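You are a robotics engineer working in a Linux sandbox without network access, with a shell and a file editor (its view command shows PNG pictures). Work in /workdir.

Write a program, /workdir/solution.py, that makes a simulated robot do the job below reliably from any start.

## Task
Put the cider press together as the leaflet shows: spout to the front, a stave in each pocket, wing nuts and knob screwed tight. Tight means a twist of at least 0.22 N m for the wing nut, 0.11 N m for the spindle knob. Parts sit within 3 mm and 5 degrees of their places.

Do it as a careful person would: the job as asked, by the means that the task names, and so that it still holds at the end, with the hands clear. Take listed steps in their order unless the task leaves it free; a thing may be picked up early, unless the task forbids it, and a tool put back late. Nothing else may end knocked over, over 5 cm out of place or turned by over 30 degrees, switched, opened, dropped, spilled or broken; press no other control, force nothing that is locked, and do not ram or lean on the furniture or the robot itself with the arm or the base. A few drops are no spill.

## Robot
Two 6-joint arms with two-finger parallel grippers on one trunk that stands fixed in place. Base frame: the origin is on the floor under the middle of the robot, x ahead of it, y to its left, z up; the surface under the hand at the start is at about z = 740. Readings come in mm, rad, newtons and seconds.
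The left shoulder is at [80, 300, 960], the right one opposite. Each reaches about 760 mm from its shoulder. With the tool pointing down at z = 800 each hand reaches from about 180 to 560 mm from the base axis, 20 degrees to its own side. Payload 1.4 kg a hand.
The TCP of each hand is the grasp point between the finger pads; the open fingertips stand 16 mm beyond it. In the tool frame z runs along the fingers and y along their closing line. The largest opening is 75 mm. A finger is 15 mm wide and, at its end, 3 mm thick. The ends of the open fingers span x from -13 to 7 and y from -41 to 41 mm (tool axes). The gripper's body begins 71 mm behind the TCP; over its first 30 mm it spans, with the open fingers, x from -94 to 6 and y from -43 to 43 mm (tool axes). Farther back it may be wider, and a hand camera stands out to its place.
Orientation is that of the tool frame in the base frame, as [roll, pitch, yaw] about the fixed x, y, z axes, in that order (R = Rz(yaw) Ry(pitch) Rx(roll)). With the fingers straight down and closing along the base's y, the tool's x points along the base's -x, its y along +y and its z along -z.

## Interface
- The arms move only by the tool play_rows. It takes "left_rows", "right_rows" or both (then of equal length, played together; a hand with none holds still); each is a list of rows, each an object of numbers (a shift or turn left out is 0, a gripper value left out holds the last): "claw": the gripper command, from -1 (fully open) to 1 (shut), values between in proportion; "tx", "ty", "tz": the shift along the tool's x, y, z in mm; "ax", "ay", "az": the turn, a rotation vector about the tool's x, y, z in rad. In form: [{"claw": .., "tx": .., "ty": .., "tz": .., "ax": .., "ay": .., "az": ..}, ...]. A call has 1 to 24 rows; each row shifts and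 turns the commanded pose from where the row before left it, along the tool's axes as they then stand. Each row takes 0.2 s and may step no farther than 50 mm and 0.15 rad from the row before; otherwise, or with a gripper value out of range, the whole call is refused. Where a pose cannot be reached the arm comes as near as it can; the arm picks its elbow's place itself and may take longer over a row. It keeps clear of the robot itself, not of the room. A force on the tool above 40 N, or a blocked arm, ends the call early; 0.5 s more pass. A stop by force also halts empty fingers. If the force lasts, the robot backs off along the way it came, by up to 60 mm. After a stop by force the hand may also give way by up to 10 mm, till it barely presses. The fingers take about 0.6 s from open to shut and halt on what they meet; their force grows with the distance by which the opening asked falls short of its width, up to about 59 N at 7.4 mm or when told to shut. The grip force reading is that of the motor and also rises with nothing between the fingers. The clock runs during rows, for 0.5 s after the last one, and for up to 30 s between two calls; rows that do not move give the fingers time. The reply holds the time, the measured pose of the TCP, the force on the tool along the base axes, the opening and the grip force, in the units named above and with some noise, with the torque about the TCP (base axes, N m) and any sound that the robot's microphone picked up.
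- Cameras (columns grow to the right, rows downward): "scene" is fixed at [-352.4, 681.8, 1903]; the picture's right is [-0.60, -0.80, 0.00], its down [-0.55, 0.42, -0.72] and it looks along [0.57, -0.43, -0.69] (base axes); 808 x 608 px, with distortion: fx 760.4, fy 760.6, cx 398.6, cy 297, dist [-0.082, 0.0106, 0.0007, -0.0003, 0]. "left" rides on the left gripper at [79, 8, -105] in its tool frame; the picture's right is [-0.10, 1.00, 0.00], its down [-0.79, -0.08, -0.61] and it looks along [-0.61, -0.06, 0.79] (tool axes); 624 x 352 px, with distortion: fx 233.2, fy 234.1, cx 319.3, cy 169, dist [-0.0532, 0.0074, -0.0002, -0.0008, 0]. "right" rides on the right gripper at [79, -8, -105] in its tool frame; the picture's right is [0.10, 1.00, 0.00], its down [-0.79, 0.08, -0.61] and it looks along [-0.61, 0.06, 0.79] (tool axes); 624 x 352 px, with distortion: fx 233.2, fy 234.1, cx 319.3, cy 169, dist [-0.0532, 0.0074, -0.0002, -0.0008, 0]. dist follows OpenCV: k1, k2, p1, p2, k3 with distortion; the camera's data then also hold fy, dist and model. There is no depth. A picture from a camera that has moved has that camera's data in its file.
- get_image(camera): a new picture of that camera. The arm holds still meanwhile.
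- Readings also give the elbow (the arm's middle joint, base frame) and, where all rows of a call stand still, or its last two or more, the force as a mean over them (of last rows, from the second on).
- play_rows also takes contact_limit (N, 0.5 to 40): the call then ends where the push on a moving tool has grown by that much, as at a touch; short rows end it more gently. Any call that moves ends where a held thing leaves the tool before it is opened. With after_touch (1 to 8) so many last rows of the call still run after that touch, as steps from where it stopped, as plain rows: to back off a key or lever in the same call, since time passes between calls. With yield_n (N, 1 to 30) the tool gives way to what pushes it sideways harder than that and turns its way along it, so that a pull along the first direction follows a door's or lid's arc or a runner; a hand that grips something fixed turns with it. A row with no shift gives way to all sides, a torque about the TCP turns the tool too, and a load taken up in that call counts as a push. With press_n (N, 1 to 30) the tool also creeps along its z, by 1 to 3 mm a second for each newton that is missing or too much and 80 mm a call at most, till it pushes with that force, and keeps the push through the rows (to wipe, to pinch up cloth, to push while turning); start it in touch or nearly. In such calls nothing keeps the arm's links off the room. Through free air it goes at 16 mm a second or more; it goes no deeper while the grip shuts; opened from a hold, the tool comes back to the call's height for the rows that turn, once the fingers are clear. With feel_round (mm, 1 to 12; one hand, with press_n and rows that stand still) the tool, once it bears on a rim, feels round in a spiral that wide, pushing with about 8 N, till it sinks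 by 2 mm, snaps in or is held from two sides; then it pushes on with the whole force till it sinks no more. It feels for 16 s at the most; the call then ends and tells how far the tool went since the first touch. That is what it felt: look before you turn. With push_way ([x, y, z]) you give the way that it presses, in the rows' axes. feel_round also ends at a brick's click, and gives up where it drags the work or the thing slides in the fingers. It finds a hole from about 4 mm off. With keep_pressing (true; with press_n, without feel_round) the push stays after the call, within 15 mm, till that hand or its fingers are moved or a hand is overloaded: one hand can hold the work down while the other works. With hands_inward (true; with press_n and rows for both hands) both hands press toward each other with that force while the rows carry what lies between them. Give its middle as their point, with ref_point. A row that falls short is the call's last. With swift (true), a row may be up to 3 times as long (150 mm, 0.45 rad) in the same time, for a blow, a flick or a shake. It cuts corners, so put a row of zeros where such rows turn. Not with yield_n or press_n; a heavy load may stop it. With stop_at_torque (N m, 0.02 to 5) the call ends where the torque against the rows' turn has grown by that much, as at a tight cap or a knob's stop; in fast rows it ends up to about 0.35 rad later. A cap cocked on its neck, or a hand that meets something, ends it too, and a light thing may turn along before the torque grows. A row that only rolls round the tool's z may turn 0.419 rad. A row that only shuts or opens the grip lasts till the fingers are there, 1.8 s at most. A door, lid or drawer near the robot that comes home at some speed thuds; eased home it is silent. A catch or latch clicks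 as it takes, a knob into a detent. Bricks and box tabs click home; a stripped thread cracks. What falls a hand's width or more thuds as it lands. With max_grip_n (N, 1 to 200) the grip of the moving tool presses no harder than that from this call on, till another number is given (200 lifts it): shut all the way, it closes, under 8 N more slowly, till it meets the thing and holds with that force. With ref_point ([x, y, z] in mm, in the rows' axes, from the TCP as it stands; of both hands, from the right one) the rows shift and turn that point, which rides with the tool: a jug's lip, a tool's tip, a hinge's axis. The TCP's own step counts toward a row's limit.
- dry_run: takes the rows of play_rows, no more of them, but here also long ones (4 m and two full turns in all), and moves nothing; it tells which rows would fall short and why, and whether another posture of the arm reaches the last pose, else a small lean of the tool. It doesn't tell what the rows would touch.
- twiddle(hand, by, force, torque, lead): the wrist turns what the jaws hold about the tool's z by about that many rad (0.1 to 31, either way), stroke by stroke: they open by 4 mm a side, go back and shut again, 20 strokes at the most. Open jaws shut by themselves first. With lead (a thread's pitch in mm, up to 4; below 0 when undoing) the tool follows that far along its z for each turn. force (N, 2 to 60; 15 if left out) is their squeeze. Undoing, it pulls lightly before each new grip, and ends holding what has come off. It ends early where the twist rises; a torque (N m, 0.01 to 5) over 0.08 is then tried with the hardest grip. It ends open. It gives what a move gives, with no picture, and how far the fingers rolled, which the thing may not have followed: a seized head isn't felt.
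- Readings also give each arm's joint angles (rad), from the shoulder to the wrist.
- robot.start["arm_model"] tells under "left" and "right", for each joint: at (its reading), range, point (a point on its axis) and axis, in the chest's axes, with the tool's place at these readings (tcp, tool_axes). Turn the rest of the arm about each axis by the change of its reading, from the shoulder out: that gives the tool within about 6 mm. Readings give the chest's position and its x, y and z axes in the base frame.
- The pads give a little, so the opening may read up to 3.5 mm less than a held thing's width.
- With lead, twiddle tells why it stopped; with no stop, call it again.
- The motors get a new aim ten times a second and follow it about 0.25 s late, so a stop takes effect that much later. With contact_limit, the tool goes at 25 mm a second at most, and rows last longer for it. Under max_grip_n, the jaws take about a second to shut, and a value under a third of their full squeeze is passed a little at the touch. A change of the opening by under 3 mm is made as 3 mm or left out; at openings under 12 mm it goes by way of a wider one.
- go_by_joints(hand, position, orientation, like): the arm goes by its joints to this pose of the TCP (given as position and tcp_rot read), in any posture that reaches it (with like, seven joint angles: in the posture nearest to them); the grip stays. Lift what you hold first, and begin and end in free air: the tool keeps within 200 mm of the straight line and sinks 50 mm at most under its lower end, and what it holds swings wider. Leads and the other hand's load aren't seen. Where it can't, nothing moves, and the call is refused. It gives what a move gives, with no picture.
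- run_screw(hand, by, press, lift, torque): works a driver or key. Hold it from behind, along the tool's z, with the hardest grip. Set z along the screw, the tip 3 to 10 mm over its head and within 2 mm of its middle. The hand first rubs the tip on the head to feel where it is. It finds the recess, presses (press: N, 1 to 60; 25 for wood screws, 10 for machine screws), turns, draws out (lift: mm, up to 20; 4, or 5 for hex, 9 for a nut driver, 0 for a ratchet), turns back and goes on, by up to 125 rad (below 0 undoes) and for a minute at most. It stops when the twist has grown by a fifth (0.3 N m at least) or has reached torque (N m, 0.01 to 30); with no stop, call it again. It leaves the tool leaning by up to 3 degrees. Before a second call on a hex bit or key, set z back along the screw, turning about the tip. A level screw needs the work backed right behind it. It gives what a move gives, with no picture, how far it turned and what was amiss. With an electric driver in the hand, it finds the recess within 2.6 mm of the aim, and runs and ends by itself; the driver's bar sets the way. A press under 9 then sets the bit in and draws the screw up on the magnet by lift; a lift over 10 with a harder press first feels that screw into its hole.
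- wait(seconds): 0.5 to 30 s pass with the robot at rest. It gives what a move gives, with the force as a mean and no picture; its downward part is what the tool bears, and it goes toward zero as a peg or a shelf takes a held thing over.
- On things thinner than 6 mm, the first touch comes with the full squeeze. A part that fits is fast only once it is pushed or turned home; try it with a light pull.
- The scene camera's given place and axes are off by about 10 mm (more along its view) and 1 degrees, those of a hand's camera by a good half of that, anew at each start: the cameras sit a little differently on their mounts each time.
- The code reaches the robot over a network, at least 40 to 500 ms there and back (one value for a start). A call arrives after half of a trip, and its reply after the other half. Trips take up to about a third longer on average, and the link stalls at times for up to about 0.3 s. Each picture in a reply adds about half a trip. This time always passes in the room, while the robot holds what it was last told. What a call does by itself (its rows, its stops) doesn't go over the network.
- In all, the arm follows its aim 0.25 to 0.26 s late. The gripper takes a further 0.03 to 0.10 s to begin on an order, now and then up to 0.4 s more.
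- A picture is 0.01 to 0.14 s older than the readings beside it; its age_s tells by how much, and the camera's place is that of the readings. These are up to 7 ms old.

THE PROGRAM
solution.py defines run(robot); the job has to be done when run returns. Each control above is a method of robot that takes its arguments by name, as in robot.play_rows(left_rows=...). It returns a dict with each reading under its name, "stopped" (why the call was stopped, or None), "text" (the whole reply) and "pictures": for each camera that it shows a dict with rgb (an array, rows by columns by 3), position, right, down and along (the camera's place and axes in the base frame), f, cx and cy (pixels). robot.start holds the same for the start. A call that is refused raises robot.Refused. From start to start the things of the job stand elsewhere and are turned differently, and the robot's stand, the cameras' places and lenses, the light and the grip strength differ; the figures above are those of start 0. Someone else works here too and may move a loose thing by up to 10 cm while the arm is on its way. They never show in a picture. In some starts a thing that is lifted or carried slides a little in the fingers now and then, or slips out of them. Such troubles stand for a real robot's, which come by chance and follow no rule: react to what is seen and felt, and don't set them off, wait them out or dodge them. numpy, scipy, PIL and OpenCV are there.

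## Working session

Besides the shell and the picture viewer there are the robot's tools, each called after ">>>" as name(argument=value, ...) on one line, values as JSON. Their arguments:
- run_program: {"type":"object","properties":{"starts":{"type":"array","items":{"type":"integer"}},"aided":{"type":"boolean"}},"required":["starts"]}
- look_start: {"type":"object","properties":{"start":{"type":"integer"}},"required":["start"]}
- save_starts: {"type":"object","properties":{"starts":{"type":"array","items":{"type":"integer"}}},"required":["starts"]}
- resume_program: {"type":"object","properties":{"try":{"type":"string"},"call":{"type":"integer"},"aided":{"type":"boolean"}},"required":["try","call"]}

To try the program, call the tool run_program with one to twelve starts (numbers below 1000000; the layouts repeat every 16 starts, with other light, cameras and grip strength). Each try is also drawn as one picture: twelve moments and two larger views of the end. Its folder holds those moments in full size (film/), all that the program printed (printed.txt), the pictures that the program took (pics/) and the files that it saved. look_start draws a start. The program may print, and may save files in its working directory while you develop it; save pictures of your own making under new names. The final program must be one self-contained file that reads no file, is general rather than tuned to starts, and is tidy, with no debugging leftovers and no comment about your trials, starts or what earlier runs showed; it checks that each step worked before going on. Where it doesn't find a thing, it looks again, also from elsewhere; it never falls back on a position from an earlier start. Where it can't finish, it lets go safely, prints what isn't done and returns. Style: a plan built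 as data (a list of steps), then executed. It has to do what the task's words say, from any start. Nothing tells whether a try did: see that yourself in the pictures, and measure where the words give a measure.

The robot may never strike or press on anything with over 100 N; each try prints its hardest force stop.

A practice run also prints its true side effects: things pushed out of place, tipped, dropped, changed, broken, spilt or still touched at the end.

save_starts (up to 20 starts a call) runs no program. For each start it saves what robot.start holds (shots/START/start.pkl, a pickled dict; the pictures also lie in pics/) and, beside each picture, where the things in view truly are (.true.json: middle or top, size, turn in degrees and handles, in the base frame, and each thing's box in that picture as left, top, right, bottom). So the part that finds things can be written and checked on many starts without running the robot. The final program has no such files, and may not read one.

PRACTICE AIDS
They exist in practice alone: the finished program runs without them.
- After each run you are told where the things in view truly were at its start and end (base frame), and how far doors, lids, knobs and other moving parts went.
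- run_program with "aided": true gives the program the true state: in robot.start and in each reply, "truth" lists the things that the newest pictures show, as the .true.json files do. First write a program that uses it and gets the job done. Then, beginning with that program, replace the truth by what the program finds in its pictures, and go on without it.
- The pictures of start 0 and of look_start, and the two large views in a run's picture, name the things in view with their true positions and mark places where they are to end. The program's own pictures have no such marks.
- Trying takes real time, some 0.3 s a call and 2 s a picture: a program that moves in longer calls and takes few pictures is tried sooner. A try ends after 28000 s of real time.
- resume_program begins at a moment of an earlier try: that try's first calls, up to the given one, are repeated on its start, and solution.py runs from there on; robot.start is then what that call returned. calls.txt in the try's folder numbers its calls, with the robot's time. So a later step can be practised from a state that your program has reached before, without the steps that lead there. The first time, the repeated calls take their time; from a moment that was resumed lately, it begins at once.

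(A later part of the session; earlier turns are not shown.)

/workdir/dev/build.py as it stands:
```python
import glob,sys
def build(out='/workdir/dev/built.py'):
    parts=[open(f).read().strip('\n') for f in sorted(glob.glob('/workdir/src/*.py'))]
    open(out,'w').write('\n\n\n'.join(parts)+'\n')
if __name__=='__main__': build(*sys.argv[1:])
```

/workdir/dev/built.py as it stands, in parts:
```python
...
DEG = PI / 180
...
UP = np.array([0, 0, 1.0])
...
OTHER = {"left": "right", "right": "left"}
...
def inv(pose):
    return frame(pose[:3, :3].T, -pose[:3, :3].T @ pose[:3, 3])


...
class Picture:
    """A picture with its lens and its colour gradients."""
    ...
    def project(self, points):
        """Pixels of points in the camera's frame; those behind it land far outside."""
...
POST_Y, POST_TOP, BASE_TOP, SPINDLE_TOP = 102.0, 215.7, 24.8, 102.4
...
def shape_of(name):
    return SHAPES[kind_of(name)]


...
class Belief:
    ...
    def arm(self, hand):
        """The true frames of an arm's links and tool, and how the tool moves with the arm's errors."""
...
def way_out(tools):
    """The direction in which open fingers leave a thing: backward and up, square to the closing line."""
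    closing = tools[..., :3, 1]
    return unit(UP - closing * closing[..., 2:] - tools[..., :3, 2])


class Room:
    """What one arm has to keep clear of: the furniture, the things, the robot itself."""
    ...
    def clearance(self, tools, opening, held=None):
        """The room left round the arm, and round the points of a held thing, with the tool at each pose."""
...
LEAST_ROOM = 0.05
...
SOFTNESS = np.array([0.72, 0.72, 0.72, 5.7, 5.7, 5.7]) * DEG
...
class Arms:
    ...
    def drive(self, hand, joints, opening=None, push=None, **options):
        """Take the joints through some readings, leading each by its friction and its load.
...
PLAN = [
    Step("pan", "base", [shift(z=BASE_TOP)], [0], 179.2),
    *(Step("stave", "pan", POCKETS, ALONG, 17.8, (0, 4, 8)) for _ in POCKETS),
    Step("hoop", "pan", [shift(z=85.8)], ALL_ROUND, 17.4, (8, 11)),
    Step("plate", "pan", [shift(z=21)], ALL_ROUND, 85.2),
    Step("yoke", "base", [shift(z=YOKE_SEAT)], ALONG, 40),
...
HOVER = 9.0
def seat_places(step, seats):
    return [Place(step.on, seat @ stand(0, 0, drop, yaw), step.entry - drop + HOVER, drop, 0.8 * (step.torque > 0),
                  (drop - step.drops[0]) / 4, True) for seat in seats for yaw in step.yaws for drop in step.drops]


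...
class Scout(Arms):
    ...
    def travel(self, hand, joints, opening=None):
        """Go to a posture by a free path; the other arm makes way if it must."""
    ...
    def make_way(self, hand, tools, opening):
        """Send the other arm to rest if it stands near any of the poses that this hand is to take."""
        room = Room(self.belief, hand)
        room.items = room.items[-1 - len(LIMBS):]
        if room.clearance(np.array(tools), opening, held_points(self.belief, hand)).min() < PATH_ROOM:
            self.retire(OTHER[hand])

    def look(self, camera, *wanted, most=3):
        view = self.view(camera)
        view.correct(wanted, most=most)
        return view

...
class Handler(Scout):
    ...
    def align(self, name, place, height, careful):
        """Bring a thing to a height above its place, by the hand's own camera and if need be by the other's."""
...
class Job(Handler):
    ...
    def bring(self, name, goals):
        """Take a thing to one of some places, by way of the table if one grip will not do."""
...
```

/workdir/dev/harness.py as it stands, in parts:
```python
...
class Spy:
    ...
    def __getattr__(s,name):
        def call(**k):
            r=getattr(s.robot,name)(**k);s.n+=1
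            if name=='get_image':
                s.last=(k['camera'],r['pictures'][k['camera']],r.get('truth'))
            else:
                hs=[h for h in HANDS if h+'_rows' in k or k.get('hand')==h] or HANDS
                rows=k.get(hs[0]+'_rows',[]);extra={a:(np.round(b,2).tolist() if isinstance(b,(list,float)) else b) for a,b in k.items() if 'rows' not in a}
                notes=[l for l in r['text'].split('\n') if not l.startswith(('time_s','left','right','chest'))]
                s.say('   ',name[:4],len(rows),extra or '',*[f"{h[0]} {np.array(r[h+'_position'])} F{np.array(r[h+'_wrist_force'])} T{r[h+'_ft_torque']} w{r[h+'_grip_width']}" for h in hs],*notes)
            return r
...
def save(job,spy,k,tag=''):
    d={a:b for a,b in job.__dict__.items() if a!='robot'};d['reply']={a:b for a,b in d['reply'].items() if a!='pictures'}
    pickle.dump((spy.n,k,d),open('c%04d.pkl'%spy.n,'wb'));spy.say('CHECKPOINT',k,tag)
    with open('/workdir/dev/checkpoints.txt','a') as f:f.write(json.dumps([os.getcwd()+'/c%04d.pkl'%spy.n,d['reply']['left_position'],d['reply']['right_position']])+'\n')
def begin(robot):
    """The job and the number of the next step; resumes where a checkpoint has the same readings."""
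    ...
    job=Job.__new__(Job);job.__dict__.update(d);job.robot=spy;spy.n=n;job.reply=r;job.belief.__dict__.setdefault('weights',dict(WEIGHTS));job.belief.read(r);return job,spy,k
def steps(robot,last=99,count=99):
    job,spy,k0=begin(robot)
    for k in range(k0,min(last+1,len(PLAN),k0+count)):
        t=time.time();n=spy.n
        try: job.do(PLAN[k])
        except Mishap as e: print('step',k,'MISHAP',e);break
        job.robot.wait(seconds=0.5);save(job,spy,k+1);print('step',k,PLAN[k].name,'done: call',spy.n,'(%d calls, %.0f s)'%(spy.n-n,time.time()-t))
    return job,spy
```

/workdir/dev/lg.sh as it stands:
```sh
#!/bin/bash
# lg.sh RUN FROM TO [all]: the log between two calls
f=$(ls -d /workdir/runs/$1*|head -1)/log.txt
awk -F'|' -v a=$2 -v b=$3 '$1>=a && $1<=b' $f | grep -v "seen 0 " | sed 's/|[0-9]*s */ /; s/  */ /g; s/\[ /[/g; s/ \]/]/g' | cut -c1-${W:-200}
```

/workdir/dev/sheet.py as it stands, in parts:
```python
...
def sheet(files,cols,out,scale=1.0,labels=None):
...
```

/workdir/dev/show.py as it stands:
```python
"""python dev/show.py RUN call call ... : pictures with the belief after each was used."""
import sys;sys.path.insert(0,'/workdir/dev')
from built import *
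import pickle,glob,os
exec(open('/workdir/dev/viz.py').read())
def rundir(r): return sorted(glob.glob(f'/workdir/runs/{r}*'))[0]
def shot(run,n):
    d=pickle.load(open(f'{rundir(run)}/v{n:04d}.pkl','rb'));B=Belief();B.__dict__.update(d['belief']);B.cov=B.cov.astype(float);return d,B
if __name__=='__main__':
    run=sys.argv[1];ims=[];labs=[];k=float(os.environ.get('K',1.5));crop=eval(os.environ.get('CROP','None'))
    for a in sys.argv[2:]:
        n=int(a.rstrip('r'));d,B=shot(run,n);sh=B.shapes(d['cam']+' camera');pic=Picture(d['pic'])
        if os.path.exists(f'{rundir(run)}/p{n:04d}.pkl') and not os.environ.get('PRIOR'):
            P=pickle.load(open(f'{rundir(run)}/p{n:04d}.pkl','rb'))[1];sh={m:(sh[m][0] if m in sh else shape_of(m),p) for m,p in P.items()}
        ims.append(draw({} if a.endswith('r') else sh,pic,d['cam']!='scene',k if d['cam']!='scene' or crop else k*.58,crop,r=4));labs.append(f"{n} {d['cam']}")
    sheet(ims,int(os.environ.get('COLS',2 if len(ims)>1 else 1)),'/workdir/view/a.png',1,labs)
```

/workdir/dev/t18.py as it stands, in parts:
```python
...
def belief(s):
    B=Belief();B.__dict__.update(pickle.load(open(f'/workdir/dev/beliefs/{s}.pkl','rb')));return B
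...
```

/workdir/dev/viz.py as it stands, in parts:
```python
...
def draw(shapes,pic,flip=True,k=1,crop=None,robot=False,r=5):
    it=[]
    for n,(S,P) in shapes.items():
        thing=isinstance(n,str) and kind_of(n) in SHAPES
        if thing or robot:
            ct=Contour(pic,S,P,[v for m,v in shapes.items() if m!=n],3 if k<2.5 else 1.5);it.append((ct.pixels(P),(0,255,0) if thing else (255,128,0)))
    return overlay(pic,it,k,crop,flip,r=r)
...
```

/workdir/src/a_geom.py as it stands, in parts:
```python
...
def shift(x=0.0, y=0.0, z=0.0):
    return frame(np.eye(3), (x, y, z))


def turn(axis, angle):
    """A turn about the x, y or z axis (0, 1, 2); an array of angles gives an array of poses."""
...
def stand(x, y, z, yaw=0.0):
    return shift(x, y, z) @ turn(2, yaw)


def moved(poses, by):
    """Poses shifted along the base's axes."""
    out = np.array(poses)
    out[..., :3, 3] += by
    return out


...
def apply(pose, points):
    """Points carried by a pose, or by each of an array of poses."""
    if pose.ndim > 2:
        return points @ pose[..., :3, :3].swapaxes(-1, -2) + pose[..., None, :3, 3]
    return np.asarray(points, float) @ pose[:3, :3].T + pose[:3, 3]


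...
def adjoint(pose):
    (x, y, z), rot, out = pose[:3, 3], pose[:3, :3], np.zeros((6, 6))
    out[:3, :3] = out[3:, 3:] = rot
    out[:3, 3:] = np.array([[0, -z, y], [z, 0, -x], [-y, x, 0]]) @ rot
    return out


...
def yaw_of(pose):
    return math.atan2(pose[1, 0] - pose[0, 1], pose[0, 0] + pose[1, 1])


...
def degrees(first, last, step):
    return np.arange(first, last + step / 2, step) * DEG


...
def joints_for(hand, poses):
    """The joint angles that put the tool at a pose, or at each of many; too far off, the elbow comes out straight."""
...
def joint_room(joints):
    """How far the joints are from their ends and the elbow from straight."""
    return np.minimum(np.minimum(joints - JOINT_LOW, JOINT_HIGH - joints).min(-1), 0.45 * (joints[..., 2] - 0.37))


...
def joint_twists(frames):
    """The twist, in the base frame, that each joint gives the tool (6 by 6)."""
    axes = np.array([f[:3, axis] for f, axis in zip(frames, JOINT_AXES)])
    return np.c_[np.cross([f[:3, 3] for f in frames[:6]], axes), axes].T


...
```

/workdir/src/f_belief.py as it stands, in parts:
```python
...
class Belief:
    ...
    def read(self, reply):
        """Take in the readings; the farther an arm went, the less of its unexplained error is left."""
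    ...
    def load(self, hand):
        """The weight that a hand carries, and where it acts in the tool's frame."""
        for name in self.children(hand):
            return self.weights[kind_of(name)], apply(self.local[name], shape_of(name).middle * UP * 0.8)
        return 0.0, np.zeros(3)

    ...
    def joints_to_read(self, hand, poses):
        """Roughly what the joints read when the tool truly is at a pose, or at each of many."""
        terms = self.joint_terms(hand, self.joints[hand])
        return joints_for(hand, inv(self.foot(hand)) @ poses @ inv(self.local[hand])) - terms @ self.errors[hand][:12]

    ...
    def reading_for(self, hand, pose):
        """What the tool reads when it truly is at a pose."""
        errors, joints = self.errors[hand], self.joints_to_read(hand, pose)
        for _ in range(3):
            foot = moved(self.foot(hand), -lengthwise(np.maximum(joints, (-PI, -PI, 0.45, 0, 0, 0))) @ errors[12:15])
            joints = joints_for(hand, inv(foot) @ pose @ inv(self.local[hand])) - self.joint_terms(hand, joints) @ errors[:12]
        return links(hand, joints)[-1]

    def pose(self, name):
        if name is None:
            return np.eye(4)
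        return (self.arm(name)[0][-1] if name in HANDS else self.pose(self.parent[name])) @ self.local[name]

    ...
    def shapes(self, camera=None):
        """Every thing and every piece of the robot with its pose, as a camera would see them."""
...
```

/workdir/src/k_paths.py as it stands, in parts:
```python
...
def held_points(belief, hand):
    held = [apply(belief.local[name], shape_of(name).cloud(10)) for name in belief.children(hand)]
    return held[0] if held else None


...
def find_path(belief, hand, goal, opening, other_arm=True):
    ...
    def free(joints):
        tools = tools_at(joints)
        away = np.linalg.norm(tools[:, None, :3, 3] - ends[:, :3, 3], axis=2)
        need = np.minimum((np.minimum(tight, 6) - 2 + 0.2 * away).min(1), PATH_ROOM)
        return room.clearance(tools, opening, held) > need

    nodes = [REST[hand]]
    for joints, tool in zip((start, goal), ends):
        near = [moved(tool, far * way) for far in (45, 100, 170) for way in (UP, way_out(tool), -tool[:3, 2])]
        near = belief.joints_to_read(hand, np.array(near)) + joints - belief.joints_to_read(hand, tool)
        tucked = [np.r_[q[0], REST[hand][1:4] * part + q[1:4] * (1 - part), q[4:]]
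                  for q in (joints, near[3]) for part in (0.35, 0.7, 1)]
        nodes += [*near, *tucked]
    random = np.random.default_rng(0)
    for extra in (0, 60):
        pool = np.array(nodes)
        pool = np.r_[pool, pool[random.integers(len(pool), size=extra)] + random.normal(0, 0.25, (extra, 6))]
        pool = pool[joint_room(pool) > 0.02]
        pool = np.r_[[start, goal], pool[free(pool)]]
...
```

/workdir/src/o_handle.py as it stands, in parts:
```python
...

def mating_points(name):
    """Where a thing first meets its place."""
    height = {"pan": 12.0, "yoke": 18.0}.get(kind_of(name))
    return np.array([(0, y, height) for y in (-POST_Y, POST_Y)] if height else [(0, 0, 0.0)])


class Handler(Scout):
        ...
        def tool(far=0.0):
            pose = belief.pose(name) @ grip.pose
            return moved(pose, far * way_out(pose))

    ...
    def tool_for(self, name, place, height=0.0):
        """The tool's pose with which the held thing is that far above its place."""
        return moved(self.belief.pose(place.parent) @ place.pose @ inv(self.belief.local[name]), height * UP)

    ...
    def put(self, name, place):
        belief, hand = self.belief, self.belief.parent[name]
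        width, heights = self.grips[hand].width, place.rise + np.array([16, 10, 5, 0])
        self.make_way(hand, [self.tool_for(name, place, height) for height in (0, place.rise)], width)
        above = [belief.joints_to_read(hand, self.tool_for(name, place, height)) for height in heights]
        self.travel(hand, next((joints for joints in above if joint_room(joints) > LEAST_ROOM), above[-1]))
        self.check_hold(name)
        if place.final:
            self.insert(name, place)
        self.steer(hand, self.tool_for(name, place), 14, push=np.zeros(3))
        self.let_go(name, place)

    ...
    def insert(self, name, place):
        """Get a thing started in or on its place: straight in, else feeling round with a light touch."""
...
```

```bash
cd /workdir; python - <<'E'
def sub(f,a,b):
    s=open(f).read();assert s.count(a)==1,(f,a,s.count(a));open(f,'w').write(s.replace(a,b))
sub('src/o_handle.py','''        width, heights = self.grips[hand].width, place.rise + np.array([16, 10, 5, 0])
        self.make_way(hand, [self.tool_for(name, place, height) for height in (0, place.rise)], width)
        above = [belief.joints_to_read(hand, self.tool_for(name, place, height)) for height in heights]
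        self.travel(hand, next((joints for joints in above if joint_room(joints) > LEAST_ROOM), above[-1]))
''','''        width = self.grips[hand].width
        self.make_way(hand, [self.tool_for(name, place, height) for height in (0, place.rise)], width)
        tools = np.array([moved(self.tool_for(name, place, place.rise), way) for way in STANDOFFS])
        joints = belief.joints_to_read(hand, tools)
        worth = np.minimum(Room(belief, hand).clearance(tools, width, held_points(belief, hand)), 12)
        worth += 300 * np.minimum(joint_room(joints) - LEAST_ROOM, 0) + STANDOFFS[:, 2] / 8 - np.hypot(*STANDOFFS.T[:2]) / 6
        self.travel(hand, joints[worth.argmax()])
''')
sub('src/o_handle.py','''def mating_points(name):''','''STANDOFFS = np.array([(r * math.cos(a), r * math.sin(a), z) for z in (16, 8, 0)
                      for r, a in ((0, 0), *((20, a) for a in degrees(0, 330, 30)))])


def mating_points(name):''')
sub('src/k_paths.py','''        near = [moved(tool, far * way) for far in (45, 100, 170) for way in (UP, way_out(tool), -tool[:3, 2])]
''','''        near = [moved(tool, far * way) for far in (45, 100, 170) for way in (UP, way_out(tool), -tool[:3, 2])]
        near += [moved(tool, (45 * math.cos(a), 45 * math.sin(a), 15)) for a in degrees(0, 300, 60)]
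''')
sub('dev/harness.py','''def steps(robot,last=99,count=99):
    job,spy,k0=begin(robot)
    for k in range(k0,min(last+1,len(PLAN),k0+count)):
''','''def steps(robot,last=99,count=99,only=None):
    job,spy,k0=begin(robot)
    for k in only or range(k0,min(last+1,len(PLAN),k0+count)):
''')
E
python dev/build.py; cat > solution.py <<'E'
import sys;sys.path.insert(0,'/workdir/dev')
from harness import *
def run(robot):
    steps(robot,only=[12,13,14])
E
grep -n "" runs/018_start0/calls.txt | sed -n 17,22p
```

```text
17:17 46.9 s get_image
18:18 47.6 s get_image
19:19 49.4 s wait
20:20 56.7 s play_rows
21:21 57.1 s get_image
22:22 59.2 s play_rows
```

>>> resume_program(try="018_start0", call=19)

```text
start 0: the program ran to its end; ended at 171 s after 69 calls; force stops 0; side effects: none; picture: runs/021_start0/film.png
truly, at the start (base frame, mm): juice pan middle [364.0, -302.0, 752.0], turned 85.0 degrees; oak stave middle [307.0, 337.0, 796.0], turned -96.0 degrees; oak stave middle [303.0, 303.0, 796.0], turned -96.0 degrees; oak stave middle [300.0, 269.0, 796.0], turned -96.0 degrees; oak stave middle [296.0, 235.0, 796.0], turned -96.0 degrees; oak stave middle [293.0, 201.0, 796.0], turned -96.0 degrees; oak stave middle [371.0, 313.0, 796.0], turned -96.0 degrees; oak stave middle [367.0, 279.0, 796.0], turned -96.0 degrees; oak stave middle [364.0, 245.0, 796.0], turned -96.0 degrees; oak stave middle [360.0, 211.0, 796.0], turned -96.0 degrees; basket hoop middle [613.0, 237.0, 750.0], turned 102.0 degrees; pressing plate middle [519.0, 449.0, 790.0], turned 140.0 degrees; press yoke middle [679.0, 59.0, 792.0], turned -178.0 degrees; post washer middle [309.0, 16.0, 755.0], turned -79.0 degrees; post washer middle [319.0, -35.0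, 755.0], turned -79.0 degrees; hand wheel middle [545.0, -217.0, 746.0], turned -88.0 degrees
truly, at the end (base frame, mm): juice pan middle [364.0, -302.0, 752.0], turned 85.0 degrees; oak stave middle [307.0, 337.0, 796.0], turned -96.0 degrees; oak stave middle [303.0, 303.0, 796.0], turned -96.0 degrees; oak stave middle [300.0, 269.0, 796.0], turned -96.0 degrees; oak stave middle [296.0, 235.0, 796.0], turned -96.0 degrees; oak stave middle [293.0, 201.0, 796.0], turned -96.0 degrees; oak stave middle [371.0, 313.0, 796.0], turned -96.0 degrees; oak stave middle [367.0, 279.0, 796.0], turned -96.0 degrees; oak stave middle [364.0, 245.0, 796.0], turned -96.0 degrees; oak stave middle [360.0, 211.0, 796.0], turned -96.0 degrees; basket hoop middle [613.0, 237.0, 750.0], turned 102.0 degrees; pressing plate middle [519.0, 449.0, 790.0], turned 140.0 degrees; press yoke middle [445.0, 0.0, 949.0], turned 90.0 degrees; post washer middle [445.0, 103.0, 943.0], turned -143.0 degrees; hand wheel middle [545.0, -217.0, 746.0], turned -88.0 degrees; wing nut middle [291.0, -134.0, 751.0], turned -90.0 degrees
resumed /workdir/runs/018_start0/c0019.pkl step 0 off 0.5
step 12 yoke done: call 42 (23 calls, 43 s)
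step 13 washer done: call 64 (22 calls, 42 s)
step 14 washer done: call 88 (24 calls, 49 s)
```

```bash
cd /workdir; W=170 dev/lg.sh 021 19 88 | grep -v "stave\|rack"
```

```text
19 FETCH yoke left w 33.6 tilt 42 at [670.7 57.8 740.7]
19 travel left
20 play 19 l [616.3 52.2 836.6] F[1.2 -0.4 2.6] T[0.05, 0.1, 0.03] w48.0
21 L cradle ok sup 0.88 seen 150 sur 7 [2.1 -1.1 -2.9] [-0.3 0.1 0.2]
21 L hoop ok sup 0.75 seen 241 sur 5 [-0.4 1.4 2.2] [0.3 0.1 -1.2]
21 L yoke ok sup 0.79 seen 283 sur 2 [0.9 0.4 0.4] [-0.1 -0.4 0.1]
22 play 3 l [626.9 55.8 809.3] F[1.9 -1.5 0.3] T[0.04, 0.09, -0.04] w48.0
23 L cradle ok sup 0.83 seen 176 sur 25 [-0.4 2.2 2.3] [-0.2 -0.3 -0.4]
23 L hoop ok sup 0.69 seen 270 sur 6 [1.3 0.7 -0.3] [-0.1 0.2 -0.2]
23 L yoke ok sup 0.79 seen 317 sur 3 [-0.6 0.8 -0.2] [-0. -0.3 0.1]
24 play 2 l [635. 55.6 790.2] F[-3.8 1.5 1.] T[0.04, 0.01, 0.02] w48.0
25 play 1 l [635.5 55.7 790.6] F[2.5 -2.1 0.7] T[0.06, 0.03, 0.02] w33.7
26 play 3 l [632.6 57. 798.9] F[-1.1 1.1 -5.6] T[-0.01, 0.12, 0.03] w33.7
27 L yoke ok sup 0.77 seen 404 sur 1 [-0.5 -0.9 0.] [-0.2 0.2 -0.3]
27 L cradle ok sup 0.72 seen 161 sur 2 [0.2 -0.2 0.4] [-0. -0.2 0.3]
27 L hoop ok sup 0.64 seen 263 sur 12 [-0.1 1.1 0.7] [0. 0.3 1.4]
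27 PUT yoke base [0. 0. 157.6] yaw 0 tilt 50 drop 0
27 travel left
28 play 24 l [462.4 72.5 1020.6] F[7.1 -0.8 -0.8] T[0.15, 0.02, -0.04] w33.7
29 play 2 l [445. 45. 1010.6] F[-6.1 1.4 -7.2] T[0.17, -0.08, 0.05] w33.7
30 L yoke ok sup 0.72 seen 403 sur 1 [-0. -0.4 0.1] [-0.2 -0.1 -0.]
30 L base ok sup 0.81 seen 15 sur 2 [-2.3 -1.4 0.4] [-0.1 0.2 -0.1]
30 L wheel ok sup 0.80 seen 114 sur 1 [-0.1 0.3 -0.4] [0.1 0. -0.4]
31 play 1 l [440.8 43.5 989.4] F[4.1 0.1 -1.5] T[0.16, 0.06, -0.01] w33.7
32 L yoke ok sup 0.72 seen 401 sur 0 [-0. -0. 0.] [0. -0. -0.]
32 L wheel ok sup 0.79 seen 147 sur 0 [-0.3 0. -0.2] [0. 0. 0.]
32 L nut 1 ok sup 0.69 seen 44 sur 1 [-1.2 -0.2 0.4] [0.1 0. -0.3]
32 L base ok sup 0.91 seen 60 sur 3 [-0. 0.4 0.3] [-0.1 0. 0.1]
32 doubt 0.60 weight 3.20
33 play 16 r [322.4 -3.2 985.5] F[1.7 3.2 -1.6] T[-0.01, 0.02, 0.07] w75.0
34 R base ok sup 0.72 seen 164 sur 0 [-0.6 -0.7 -0.7] [0. 0.1 0.]
34 R yoke ok sup 0.77 seen 361 sur 7 [0.8 0.3 -0.4] [0.4 0.4 0.2]
35 play 1 l [441.7 43.1 988.5] F[-2.2 -0.1 -3.6] T[0.21, 0.02, 0.04] w33.7
35 doubt 0.71 weight 3.53
35 off yoke [-0.3 1. 44.5] [0.3 -0. -0.]
36 play 8 l [442. 41.5 977.9] F[2.9 0.1 -1.5] T[0.18, 0.02, 0.01] w33.7
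36 off yoke [0.6 -0.6 34.3] [-0.3 -0.3 0.1]
37 play 3 l [441.4 41.3 945.4] F[5. 0.6 -2.3] T[0.06, 0.06, -0.1] w33.7
38 play 1 l [441.5 42.1 944.] F[-3.8 1.7 -1.6] T[-0.25, -0.06, -0.07] w33.7
38 off yoke [-0.7 -0.9 0.7] [-0.5 -0.1 -0.]
39 play 1 l [442.2 42. 945.3] F[0.2 0.4 0.4] T[-0.02, 0.0, 0.01] w47.7
40 play 4 l [443.1 63.6 991.3] F[0.9 -1.1 -2.] T[0.03, -0.03, 0.0] w47.7
41 L base ok sup 0.72 seen 61 sur 7 [0.3 -0.2 -0.9] [-0.3 0.1 0.2]
41 L pan ok sup 0.67 seen 129 sur 2 [1. 0.6 1.1] [0.1 -0.2 -0.]
41 L wheel ok sup 0.78 seen 184 sur 0 [0.1 -0.1 0.2] [0. -0.1 0.1]
41 L yoke ok sup 0.74 seen 240 sur 1 [1. 0.9 -0.1] [0.6 -0. 0.1]
41 off yoke [0. -0.5 0.8] [0.2 -0.1 0.]
42 wait 0 {'seconds': 0.5} l [443.1 63.3 991.] F[0.1 -0.1 0.] T[-0.01, -0.02, 0.02] w47.7 r [322.5 -3.4 985.2] F[0.6 1.8 0.5] T[-0.02, 0.02, 0.03] w75.0
42 CHECKPOINT 13 
42 FETCH washer 2 right w 25 tilt 20 at [308. 14.9 754.]
42 travel right
43 play 16 r [298.4 5.9 816.1] F[0. 0.1 -0.3] T[-0.05, 0.0, -0.03] w34.4
44 R base ok sup 0.82 seen 478 sur 2 [0.3 -0.9 0.3] [-0.1 -0.3 -0.1]
44 R yoke ok sup 0.97 seen 22 sur 3 [0.2 -0.6 -0.9] [-0.1 0.1 -0.]
44 R washer 2 ok sup 0.77 seen 69 sur 5 [-0.2 -0.3 1.] [0.3 -1. 0.1]
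45 play 3 r [304.4 6.3 788.3] F[-0.3 -0.1 1.1] T[-0.08, 0.04, -0.02] w34.4
46 R base ok sup 0.78 seen 438 sur 6 [1. 0.5 0.5] [0.1 -0.4 -0.]
46 R rest ok sup 0.79 seen 234 sur 3 [0.5 0.1 -0.3] [0.1 -0.2 -0.2]
46 R washer 2 ok sup 0.72 seen 73 sur 3 [-0.5 -0.1 0.8] [0.4 -1. -0.]
47 play 2 r [305.5 9.1 766.1] F[2.3 2.6 -0.3] T[-0.07, 0.0, 0.03] w34.4
48 play 1 r [306.3 8.6 765.6] F[-0.3 1.1 2.2] T[-0.03, 0.0, 0.01] w22.9
49 play 3 r [305.5 8.3 783.9] F[-1.7 -2.7 -0.3] T[0.01, -0.01, 0.02] w22.9
50 R washer 2 ok sup 0.70 seen 63 sur 3 [1.6 0.7 -1.] [-0.3 -0.5 -0.2]
50 R base ok sup 0.76 seen 428 sur 7 [-0.8 0.4 -0.1] [0. -0.3 0.1]
50 R rest ok sup 0.81 seen 268 sur 1 [-0.2 0.1 -0.1] [0. -0.1 0.]
50 PUT washer 2 base [0. -102. 208.2] yaw 0 tilt 20 drop 7
50 travel right
51 play 19 r [439.5 -111.3 989.5] F[-5.6 -2.1 -2.9] T[0.01, -0.02, -0.02] w22.9
52 R washer 2 ok sup 0.81 seen 62 sur 3 [0.1 0.1 -0.9] [-0.8 0.8 0.2]
52 R base ok sup 0.77 seen 297 sur 5 [-1.3 -0.2 0.5] [0.2 0.2 -0.]
52 R yoke ok sup 0.76 seen 460 sur 9 [0.7 1.3 0.] [-0.3 0.2 0.2]
53 play 1 r [442.4 -110.3 972.] F[4.4 2.9 2.1] T[-0.07, 0.03, -0.05] w22.9
54 R washer 2 ok sup 0.67 seen 62 sur 2 [0. -0. 0.] [0.3 1.3 0.2]
54 R yoke ok sup 0.76 seen 484 sur 2 [0.4 0.1 0.4] [-0.1 0.1 -0.]
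54 R base ok sup 0.84 seen 324 sur 4 [-0.2 -0.2 0.3] [0.1 0. 0.]
54 doubt 1.15 weight 0.06
55 play 5 l [357.1 24.3 1012.] F[1.6 -0.4 0.5] T[0.07, 0.01, 0.03] w74.7
56 L yoke ok sup 0.67 seen 435 sur 1 [-0.4 -0.5 -0.3] [0. -0. -0.1]
56 L pan ok sup 0.73 seen 206 sur 1 [0.3 0.5 0.5] [0.1 -0. -0.1]
56 L base ok sup 0.84 seen 17 sur 1 [-0.2 -0.1 0.] [-0. -0. -0.]
56 L washer 2 NO sup 0.00 seen 5 sur -1
57 play 1 r [439.6 -110. 966.9] F[2.8 0.9 0.3] T[-0.01, 0.01, -0.01] w22.9
57 doubt 1.20 weight 0.06
57 off washer 2 [-0.1 -1.7 8.8] [-0.3 0.4 -0.1]
58 play 1 r [439.6 -108.9 967.8] F[1.9 1. 0.5] T[0.03, 0.0, 0.02] w22.9
58 doubt 1.22 weight 0.06
58 off washer 2 [0. -0.6 9.9] [0.1 -0.1 -0.]
59 play 6 r [439.4 -107.9 961.2] F[1.6 1.1 -0.1] T[0.0, 0.05, 0.03] w22.9
59 off washer 2 [-0.2 0.4 3.3] [0.1 -0.1 -0.]
60 play 1 r [439.3 -108. 958.2] F[0.8 0.2 0.8] T[0.02, 0.05, 0.02] w22.9
61 play 1 r [438.8 -107.3 959.3] F[-0.7 -0.8 -0.4] T[0.0, 0.01, 0.0] w33.9
62 play 4 r [430.3 -109.3 1008.4] F[-0.8 -1.5 -1.8] T[0.0, -0.05, 0.06] w33.9
63 R base ok sup 0.76 seen 260 sur 3 [-1. 0.3 0.3] [0.2 0.1 -0.]
63 R yoke ok sup 0.76 seen 414 sur 3 [0.2 0.3 -0.3] [-0.2 0.1 0.]
63 R washer 2 ok sup 0.79 seen 56 sur 7 [-2.4 -1.1 3.4] [-0.3 -2.9 1.]
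63 off washer 2 [-1.2 -0.5 -5.1] [0.1 -2.2 0.3]
64 wait 0 {'seconds': 0.5} l [357. 24.3 1011.9] F[2. -1.2 -0.4] T[0.03, -0.01, 0.03] w74.7 r [430.3 -109.2 1008.5] F[1.2 -0.8 0.3] T[0.02, -0.01, 0.01] w33.9
64 CHECKPOINT 14 
64 FETCH washer 1 left w 25 tilt 15 at [318.5 -36. 753.9]
65 play 14 r [293.5 -348.7 1088.2] F[1.4 0.4 0.7] T[-0.04, -0.04, -0.02] w33.9
65 travel left
66 play 24 l [297.8 -39.6 905.1] F[-1. 1.8 -0.2] T[-0.04, -0.02, -0.03] w34.4
67 play 12 l [304.3 -48.4 820.5] F[0.3 -0.3 1.9] T[-0.02, 0.05, 0.0] w34.4
68 L base ok sup 0.88 seen 272 sur 2 [0. -0.4 0.6] [-0.1 -0.2 0.1]
68 L pan ok sup 0.78 seen 278 sur 3 [-0.3 -0.3 -0.7] [-0.1 0.1 -0.1]
68 L washer 1 ok sup 0.77 seen 72 sur 8 [-0.3 -0.4 1.1] [0.5 -1.4 -0.]
69 play 3 l [307.9 -46. 792.3] F[-1.5 2.3 -0.3] T[-0.13, -0.02, 0.02] w34.4
70 L base ok sup 0.83 seen 231 sur 7 [0.5 0.9 0.6] [0.1 -0.3 0.1]
70 L rest ok sup 0.87 seen 250 sur 4 [0.6 0. -0.2] [-0.1 0. -0.1]
70 L washer 1 ok sup 0.74 seen 80 sur 4 [-0.7 -0.1 1.] [-0. -1. 0.]
71 play 2 l [310.3 -45.1 772.2] F[2.2 -2.7 0.7] T[-0.02, 0.1, -0.04] w34.4
72 play 1 l [310.8 -44.5 771.5] F[-1.6 1.5 0.3] T[0.02, -0.01, -0.03] w34.4
73 play 1 l [311.5 -44.2 771.5] F[0. -0.9 1.2] T[0.0, -0.03, 0.07] w22.9
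74 play 3 l [311.3 -44.6 789.7] F[-0.3 -0.1 -1.7] T[-0.04, 0.01, 0.0] w22.9
75 L washer 1 ok sup 0.66 seen 69 sur 3 [1.5 -0.2 -0.9] [-0.9 -2.1 0.5]
75 L base ok sup 0.79 seen 271 sur 5 [-0.1 -0.6 0.6] [0. -0.3 -0.]
75 PUT washer 1 base [0. 102. 208.2] yaw -45 tilt 14 drop 7
75 travel left
76 play 20 l [439.6 103.3 998.] F[1.5 -2.8 1.4] T[0.03, 0.01, 0.06] w22.9
77 L washer 1 ok sup 0.80 seen 67 sur 7 [-0.2 -0.1 -0.1] [-0.2 3.6 0.1]
77 L base ok sup 0.80 seen 259 sur 3 [-0.6 0.2 0.2] [-0.1 0.1 0.2]
77 L yoke ok sup 0.75 seen 406 sur 2 [0.3 -0.2 -0.4] [0. 0.2 0.]
78 play 1 l [439.1 103. 976.3] F[8.4 -3.6 2.5] T[0.07, 0.07, 0.01] w22.9
79 L washer 1 ok sup 0.81 seen 68 sur 0 [-0.1 -0. 0.] [-0.2 0.8 0.1]
79 L yoke ok sup 0.77 seen 379 sur 4 [-0.6 -0.3 -0.6] [0.2 0.2 -0.1]
79 L pan ok sup 0.71 seen 686 sur 2 [0.8 0.4 0.6] [0.1 -0.1 -0.]
79 L base ok sup 0.84 seen 317 sur 2 [-0.1 0.3 0.3] [0. -0. -0.]
79 doubt 0.99 weight 0.06
80 play 22 r [400.8 52.4 984.2] F[-0.8 -1.6 0.3] T[-0.04, 0.04, -0.01] w75.0
81 R yoke ok sup 0.71 seen 482 sur 6 [0. -1.7 -0.9] [-0.2 0.2 -0.3]
81 R plate ok sup 0.83 seen 38 sur 1 [-0.2 0.4 0.8] [0.1 -0.1 -0.4]
81 R base ok sup 0.91 seen 43 sur 7 [0.5 -0.1 0.2] [0.1 0.1 0.]
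81 R washer 1 NO sup 0.60 seen 9 sur 3 [0.3 0.1 -0.6] [1.3 0.3 -0.3]
82 play 1 l [438.3 102.6 975.4] F[1.7 -1.7 0.2] T[0.01, 0.0, -0.02] w22.9
82 doubt 1.05 weight 0.06
82 off washer 1 [-0.9 0. 11.2] [-0.2 0.1 -0.]
83 play 7 l [439. 101.6 967.3] F[0.7 -1.5 0.4] T[0.0, -0.02, 0.0] w22.9
83 off washer 1 [0.1 0.5 3.] [-0.1 -0.3 0.1]
84 play 1 l [438.5 101.8 963.4] F[3.1 -2. 2.1] T[0.05, 0.07, 0.0] w22.9
85 play 1 l [438.6 101.9 963.] F[0.9 0.2 -0.5] T[0.03, 0.04, 0.02] w33.9
86 play 4 l [432.7 106.7 1011.5] F[-7. 3.3 -3.5] T[-0.06, -0.07, 0.06] w33.9
87 L base ok sup 0.85 seen 195 sur 4 [-0.4 0. -0.4] [-0.1 -0.1 0.1]
87 L yoke ok sup 0.75 seen 256 sur 3 [0.1 -0.2 -0.7] [0. 0.2 0.1]
87 L pan ok sup 0.70 seen 66 sur 0 [-0. -0.1 -0.2] [-0. -0. 0.]
87 L washer 1 ok sup 0.78 seen 59 sur 7 [-2.1 -0.2 4.6] [-0.5 1.9 -0.2]
87 off washer 1 [-0.7 0.8 -5.5] [-0.3 0.5 -0.]
88 wait 0 {'seconds': 0.5} l [432.3 105.6 1012.1] F[-1.1 0.3 -0.2] T[0.03, -0.01, -0.01] w33.9 r [401. 52.4 984.4] F[-1.4 -1.1 0.4] T[-0.04, 0.04, -0.04] w75.0
88 CHECKPOINT 15 
```

View /workdir/runs/021_start0/film.png

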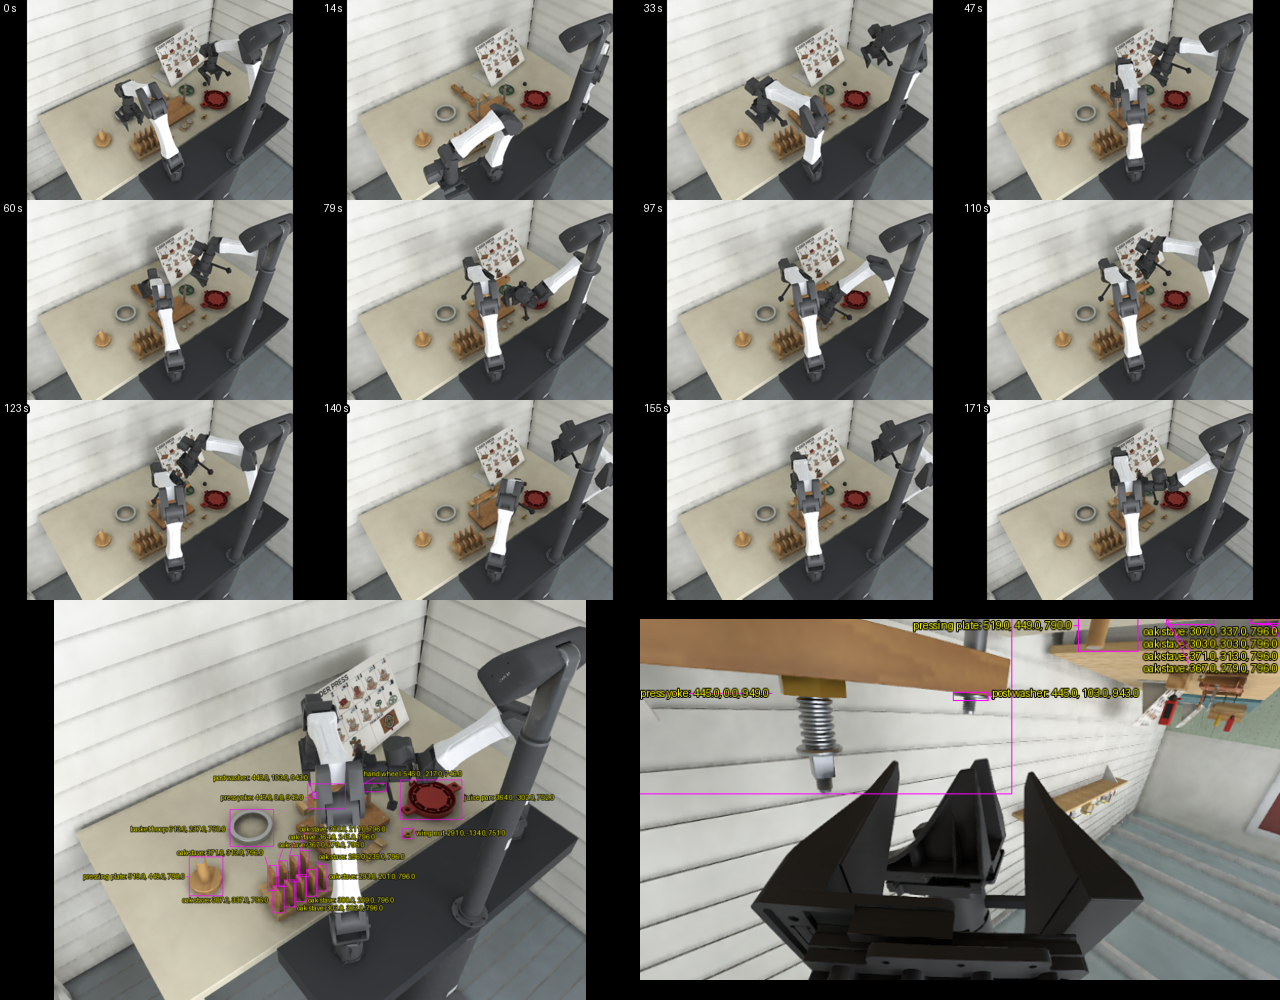

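```bash
cd /workdir; cat > solution.py <<'E'
import sys;sys.path.insert(0,'/workdir/dev')
from harness import *
def run(robot):
    job,spy,k=begin(robot);B=job.belief;step=PLAN[15];name='nut 1'
    class Stop(Exception):pass
    def ins(name,place):
        job.align(name,place,place.rise-HOVER+3,False);job.place=place;raise Stop
    job.insert=ins
    try:job.bring(name,seat_places(step,step.seats))
    except Stop:pass
    del job.insert
    job.look(B.parent[name],name);job.look(OTHER[B.parent[name]],name)
    job.robot.wait(seconds=.5);save(job,spy,15)
E
```

```text
(no output)
```

>>> resume_program(try="021_start0", call=88)

```text
start 0: the program ran to its end; ended at 209 s after 20 calls; force stops 0; side effects: press nut1 is still touched; picture: runs/022_start0/film.png
truly, at the start (base frame, mm): juice pan middle [364.0, -302.0, 752.0], turned 85.0 degrees; oak stave middle [307.0, 337.0, 796.0], turned -96.0 degrees; oak stave middle [303.0, 303.0, 796.0], turned -96.0 degrees; oak stave middle [300.0, 269.0, 796.0], turned -96.0 degrees; oak stave middle [296.0, 235.0, 796.0], turned -96.0 degrees; oak stave middle [293.0, 201.0, 796.0], turned -96.0 degrees; oak stave middle [371.0, 313.0, 796.0], turned -96.0 degrees; oak stave middle [367.0, 279.0, 796.0], turned -96.0 degrees; oak stave middle [364.0, 245.0, 796.0], turned -96.0 degrees; oak stave middle [360.0, 211.0, 796.0], turned -96.0 degrees; basket hoop middle [613.0, 237.0, 750.0], turned 102.0 degrees; pressing plate middle [519.0, 449.0, 790.0], turned 140.0 degrees; press yoke middle [679.0, 59.0, 792.0], turned -178.0 degrees; post washer middle [309.0, 16.0, 755.0], turned -79.0 degrees; post washer middle [319.0, -35.0, 755.0], turned -79.0 degrees; hand wheel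 middle [545.0, -217.0, 746.0], turned -88.0 degrees
truly, at the end (base frame, mm): juice pan middle [364.0, -302.0, 752.0], turned 85.0 degrees; oak stave middle [307.0, 337.0, 796.0], turned -96.0 degrees; oak stave middle [303.0, 303.0, 796.0], turned -96.0 degrees; oak stave middle [300.0, 269.0, 796.0], turned -96.0 degrees; oak stave middle [296.0, 235.0, 796.0], turned -96.0 degrees; oak stave middle [293.0, 201.0, 796.0], turned -96.0 degrees; oak stave middle [371.0, 313.0, 796.0], turned -96.0 degrees; oak stave middle [367.0, 279.0, 796.0], turned -96.0 degrees; oak stave middle [364.0, 245.0, 796.0], turned -96.0 degrees; oak stave middle [360.0, 211.0, 796.0], turned -96.0 degrees; basket hoop middle [613.0, 237.0, 750.0], turned 102.0 degrees; pressing plate middle [519.0, 449.0, 790.0], turned 140.0 degrees; press yoke middle [445.0, 0.0, 949.0], turned 90.0 degrees; post washer middle [444.0, -102.0, 943.0], turned -98.0 degrees; post washer middle [445.0, 103.0, 943.0], turned -143.0 degrees; hand wheel middle [545.0, -217.0, 746.0], turned -88.0 degrees
resumed /workdir/runs/021_start0/c0088.pkl step 15 off 1.1
```

```bash
cd /workdir; W=170 dev/lg.sh 022 88 130 | grep -v "stave\|rack"; ls runs/022*/v*
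```

```text
88 FETCH nut 1 left w 18.8 tilt 20 at [290.5 -135.2 740.]
89 play 22 r [293.8 -349.4 1088.1] F[2. 0.4 3.] T[-0.01, 0.04, -0.02] w75.0
89 travel left
90 play 21 l [283.5 -128.3 817.] F[0. -0.4 1.3] T[0.0, 0.05, -0.04] w28.9
91 L base ok sup 0.76 seen 194 sur 6 [-0.5 0.5 1.] [0.1 -0.3 0.2]
91 L pan ok sup 0.72 seen 462 sur 1 [-0.1 0.2 -0.1] [0.1 -0. -0.]
91 L wheel ok sup 0.80 seen 299 sur 2 [0.2 0.4 0.] [0.1 -0. 0.1]
91 L nut 1 ok sup 0.73 seen 104 sur 1 [-0.3 -0.2 0.1] [-0.1 -0.3 1.2]
92 play 3 l [282.8 -132.1 788.9] F[3.6 -4.8 -1.] T[0.05, 0.04, -0.06] w28.9
93 L base ok sup 0.78 seen 158 sur 15 [0.2 -0.6 1.] [-0.1 -0.4 0.2]
93 L pan ok sup 0.73 seen 376 sur 4 [-0.1 0.3 0.6] [0.2 -0.2 -0.]
93 L wheel ok sup 0.76 seen 231 sur 4 [0.1 0.5 -0.3] [0.1 0.1 0.3]
93 L nut 1 ok sup 0.76 seen 110 sur 2 [0.3 0.1 0.8] [0.2 0.2 -0.4]
94 play 2 l [282.6 -137.4 768.8] F[-3.2 6.2 1.9] T[0.04, -0.01, -0.02] w28.9
95 play 1 l [282.9 -137.4 769.2] F[-0.1 1. 0.] T[0.02, 0.04, 0.02] w17.7
96 play 3 l [282.7 -137.1 788.] F[-0.2 -0.2 -1.4] T[0.01, -0.02, 0.0] w17.6
97 L nut 1 ok sup 0.72 seen 106 sur 2 [1.6 0.1 0.6] [-0.2 -1.5 0.6]
97 L base ok sup 0.75 seen 148 sur 14 [0.1 -1. -0.2] [-0.2 -0.4 0.1]
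97 L pan ok sup 0.75 seen 400 sur 1 [0.1 0.2 0.] [0. -0.1 -0.]
97 PUT nut 1 base [0. 102. 212.1] yaw 180 tilt 21 drop 9
97 travel left
98 play 24 l [428.6 78. 1001.6] F[-5.7 3.3 -3.9] T[-0.04, -0.09, 0.07] w17.6
99 play 2 l [440.6 96.2 1008.4] F[2.5 -0.6 -0.4] T[0.02, 0.02, -0.04] w17.6
100 L nut 1 ok sup 0.69 seen 105 sur 1 [0.8 -0. 0.5] [0.3 -0.2 -0.1]
100 L yoke ok sup 0.79 seen 522 sur 1 [0.2 -0.1 0.1] [0. 0.1 0.1]
100 L base ok sup 0.76 seen 179 sur 2 [0.1 -0.2 0.1] [-0.1 -0.1 0.1]
101 play 1 l [440.8 99.1 985.6] F[3.7 -2.5 2.8] T[0.02, 0.06, 0.01] w17.6
102 L nut 1 ok sup 0.72 seen 105 sur 0 [0.2 0. 0.3] [0.3 -0.1 0.1]
102 L yoke ok sup 0.75 seen 541 sur 1 [0.2 -0.3 0.] [0. 0. -0.]
102 L plate ok sup 0.79 seen 123 sur 1 [0.1 0.5 0.8] [0.1 0. -1.4]
102 L base ok sup 0.74 seen 270 sur 2 [-0.3 -0.2 0.1] [-0. 0.1 0.]
102 doubt 0.86 weight 0.33
103 play 20 r [538.6 -23.7 990.4] F[-3. 0.3 0.4] T[-0.02, 0.08, -0.01] w75.0
104 R yoke ok sup 0.67 seen 462 sur 2 [0.2 -0.9 0.2] [0.1 0. 0.1]
104 R base ok sup 0.77 seen 45 sur 2 [-0.7 0.4 0.2] [0.1 0.2 0.]
104 R nut 1 ok sup 0.60 seen 60 sur 5 [-1.5 0.1 -0.6] [-0.7 0.6 -0.1]
105 play 1 l [440.4 99.5 982.7] F[-2.3 0.8 -1.6] T[-0.01, -0.03, 0.04] w17.6
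105 doubt 0.52 weight 0.34
105 off nut 1 [0.3 -0.3 5.3] [-0.2 -0.1 0.]
106 L yoke ok sup 0.76 seen 536 sur 2 [-0.3 -0.1 -0.5] [0.1 0.1 0.]
106 L base ok sup 0.77 seen 274 sur 1 [-0.2 -0. -0.1] [0. 0.1 0.1]
106 L plate ok sup 0.81 seen 123 sur 1 [0. 0.2 0.1] [0.1 -0. 0.5]
106 L nut 1 ok sup 0.72 seen 103 sur 1 [0.1 0.1 0.] [0.3 -0.3 -0.]
107 R yoke ok sup 0.66 seen 465 sur 2 [0.1 -0.4 0.3] [0. 0. 0.1]
107 R base ok sup 0.71 seen 45 sur 1 [-0.4 0.2 0.1] [0. 0.1 -0.]
107 R nut 1 ok sup 0.61 seen 61 sur 5 [-0.3 0.1 -0.6] [0.2 0.7 0.1]
108 wait 0 {'seconds': 0.5} l [440.5 99.6 982.8] F[-0.4 -0.6 -1.1] T[0.0, 0.01, 0.04] w17.6 r [538.7 -23.6 990.6] F[-1.2 -0.4 0.1] T[0.02, 0.04, -0.07] w75.0
108 CHECKPOINT 15 
runs/022_start0/v0091.pkl
runs/022_start0/v0093.pkl
runs/022_start0/v0097.pkl
runs/022_start0/v0100.pkl
runs/022_start0/v0102.pkl
runs/022_start0/v0104.pkl
runs/022_start0/v0106.pkl
runs/022_start0/v0107.pkl
```

```bash
cd /workdir; cat > dev/near.py <<'E'
"""python dev/near.py RUN name calls...: zoom on a thing, raw and with the belief."""
import sys;sys.path.insert(0,'/workdir/dev')
from show import *
run,name=sys.argv[1:3];ims=[];labs=[];R=int(os.environ.get('R',40));k=320/(2*R)
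for a in sys.argv[3:]:
    n=int(a.rstrip('rb'));d,B=shot(run,n);sh=B.shapes(d['cam']+' camera');pic=Picture(d['pic'])
    if os.path.exists(f'{rundir(run)}/p{n:04d}.pkl') and not os.environ.get('PRIOR'):
        P=pickle.load(open(f'{rundir(run)}/p{n:04d}.pkl','rb'))[1];sh={m:(sh[m][0] if m in sh else shape_of(m),p) for m,p in P.items()}
    c=np.clip(pic.project(apply(sh[name][1],sh[name][0].middle)),R,pic.size-R-1).astype(int);crop=(c[0]-R,c[1]-R,c[0]+R,c[1]+R)
    for raw in ((1,0) if a.endswith('b') else (a.endswith('r'),)):
        ims.append(draw({} if raw else sh,pic,d['cam']!='scene',k,crop,r=6));labs.append(f"{n} {d['cam']}")
sheet(ims,min(len(ims),int(os.environ.get('COLS',4))),'/workdir/view/a.png',1,labs)
E
python dev/near.py 022 "nut 1" 106b 107b
```

```text
(no output)
```

View /workdir/view/a.png

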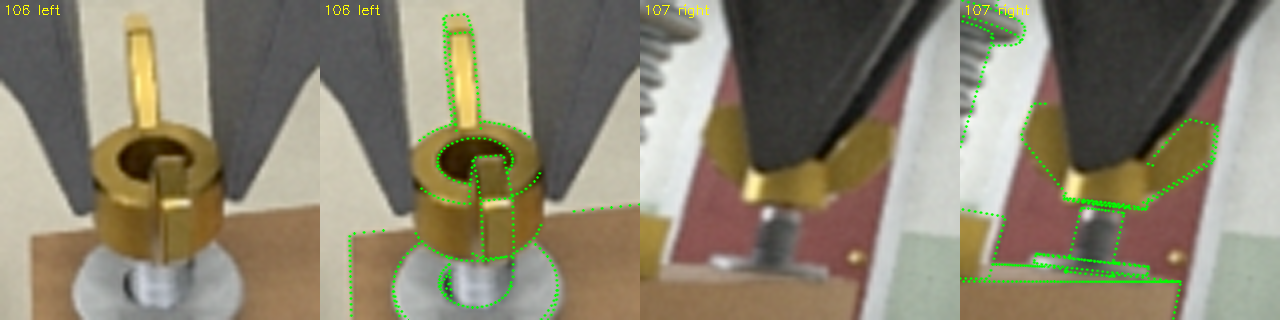

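```bash
cd /workdir; cat > dev/thr.py <<'E'
from harness import *
def tools_about(job,hand,axis,angles,dz=0):
    T=job.belief.pose(hand);return moved(axis@turn(2,np.asarray(angles))@inv(axis)@T,np.multiply.outer(dz,UP))
def span(job,hand,axis,least=.05):
    a=degrees(-180,180,5);ok=joint_room(job.belief.joints_to_read(hand,tools_about(job,hand,axis,a)))>least
    lo=hi=36
    while lo>0 and ok[lo-1]:lo-=1
    while hi<72 and ok[hi+1]:hi+=1
    return a[lo],a[hi]
def wrench(job,hand,axis):
    B=job.belief;fr=B.arm(hand)[0];tau=(joints_for(hand,job.aim[hand])-B.joints[hand])/SOFTNESS
    w=np.linalg.solve((adjoint(inv(axis))@joint_twists(fr)).T,tau);return w[:3]*1000,w[3:]
def state(job,hand,name,axis,lab=''):
    P=inv(axis)@job.belief.pose(name);F,M=wrench(job,hand,axis);r=job.reply
    print(job.robot.n,lab,'at',P[:3,3],'yaw %.1f'%(yaw_of(P)/DEG),'up',P[:2,2]/DEG,'F',F,'M',M.round(2).tolist(),'read',r[hand+'_wrist_force'],r[hand+'_ft_torque'],'w',r[hand+'_grip_width'],r['stopped'] or '',*[l for l in r['text'].split('\n') if not l.startswith(('time_s','left','right','chest'))])
def carry(job,hand,name,axis,yaws,z,push=None,opening=None,**k):
    B=job.belief;g=inv(B.local[name]);z=np.broadcast_to(z,np.shape(yaws))
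    tools=[B.reading_for(hand,axis@stand(0,0,h,a)@g) for a,h in zip(yaws,z)]
    return job.drive(hand,joints_for(hand,np.array(tools)),opening,push=np.zeros(3) if push is None else push,**k)
E
cat > solution.py <<'E'
import sys;sys.path.insert(0,'/workdir/dev')
from thr import *
def run(robot):
    job,spy,k=begin(robot);B=job.belief;name='nut 1';h='left'
    axis=B.pose('base')@shift(0,POST_Y,POST_TOP)
    print(np.array(span(job,h,axis))/DEG);state(job,h,name,axis)
    y0=yaw_of(inv(axis)@B.pose(name))
    carry(job,h,name,axis,[y0]*4,[0,-1,-2,-3]);state(job,h,name,axis,'down')
    carry(job,h,name,axis,[y0]*2,-3,-3*UP);state(job,h,name,axis,'press')
    job.look('right',name)
    for k in range(3):
        carry(job,h,name,axis,y0-degrees(5,20,5)-k*20*DEG,-3,-3*UP);state(job,h,name,axis,'turn')
    job.look('right',name)
    y1=y0-60*DEG
    carry(job,h,name,axis,[y1]*4,[-2,0,2,4]);state(job,h,name,axis,'pull')
    job.look('right',name)
E
```

```text
(no output)
```

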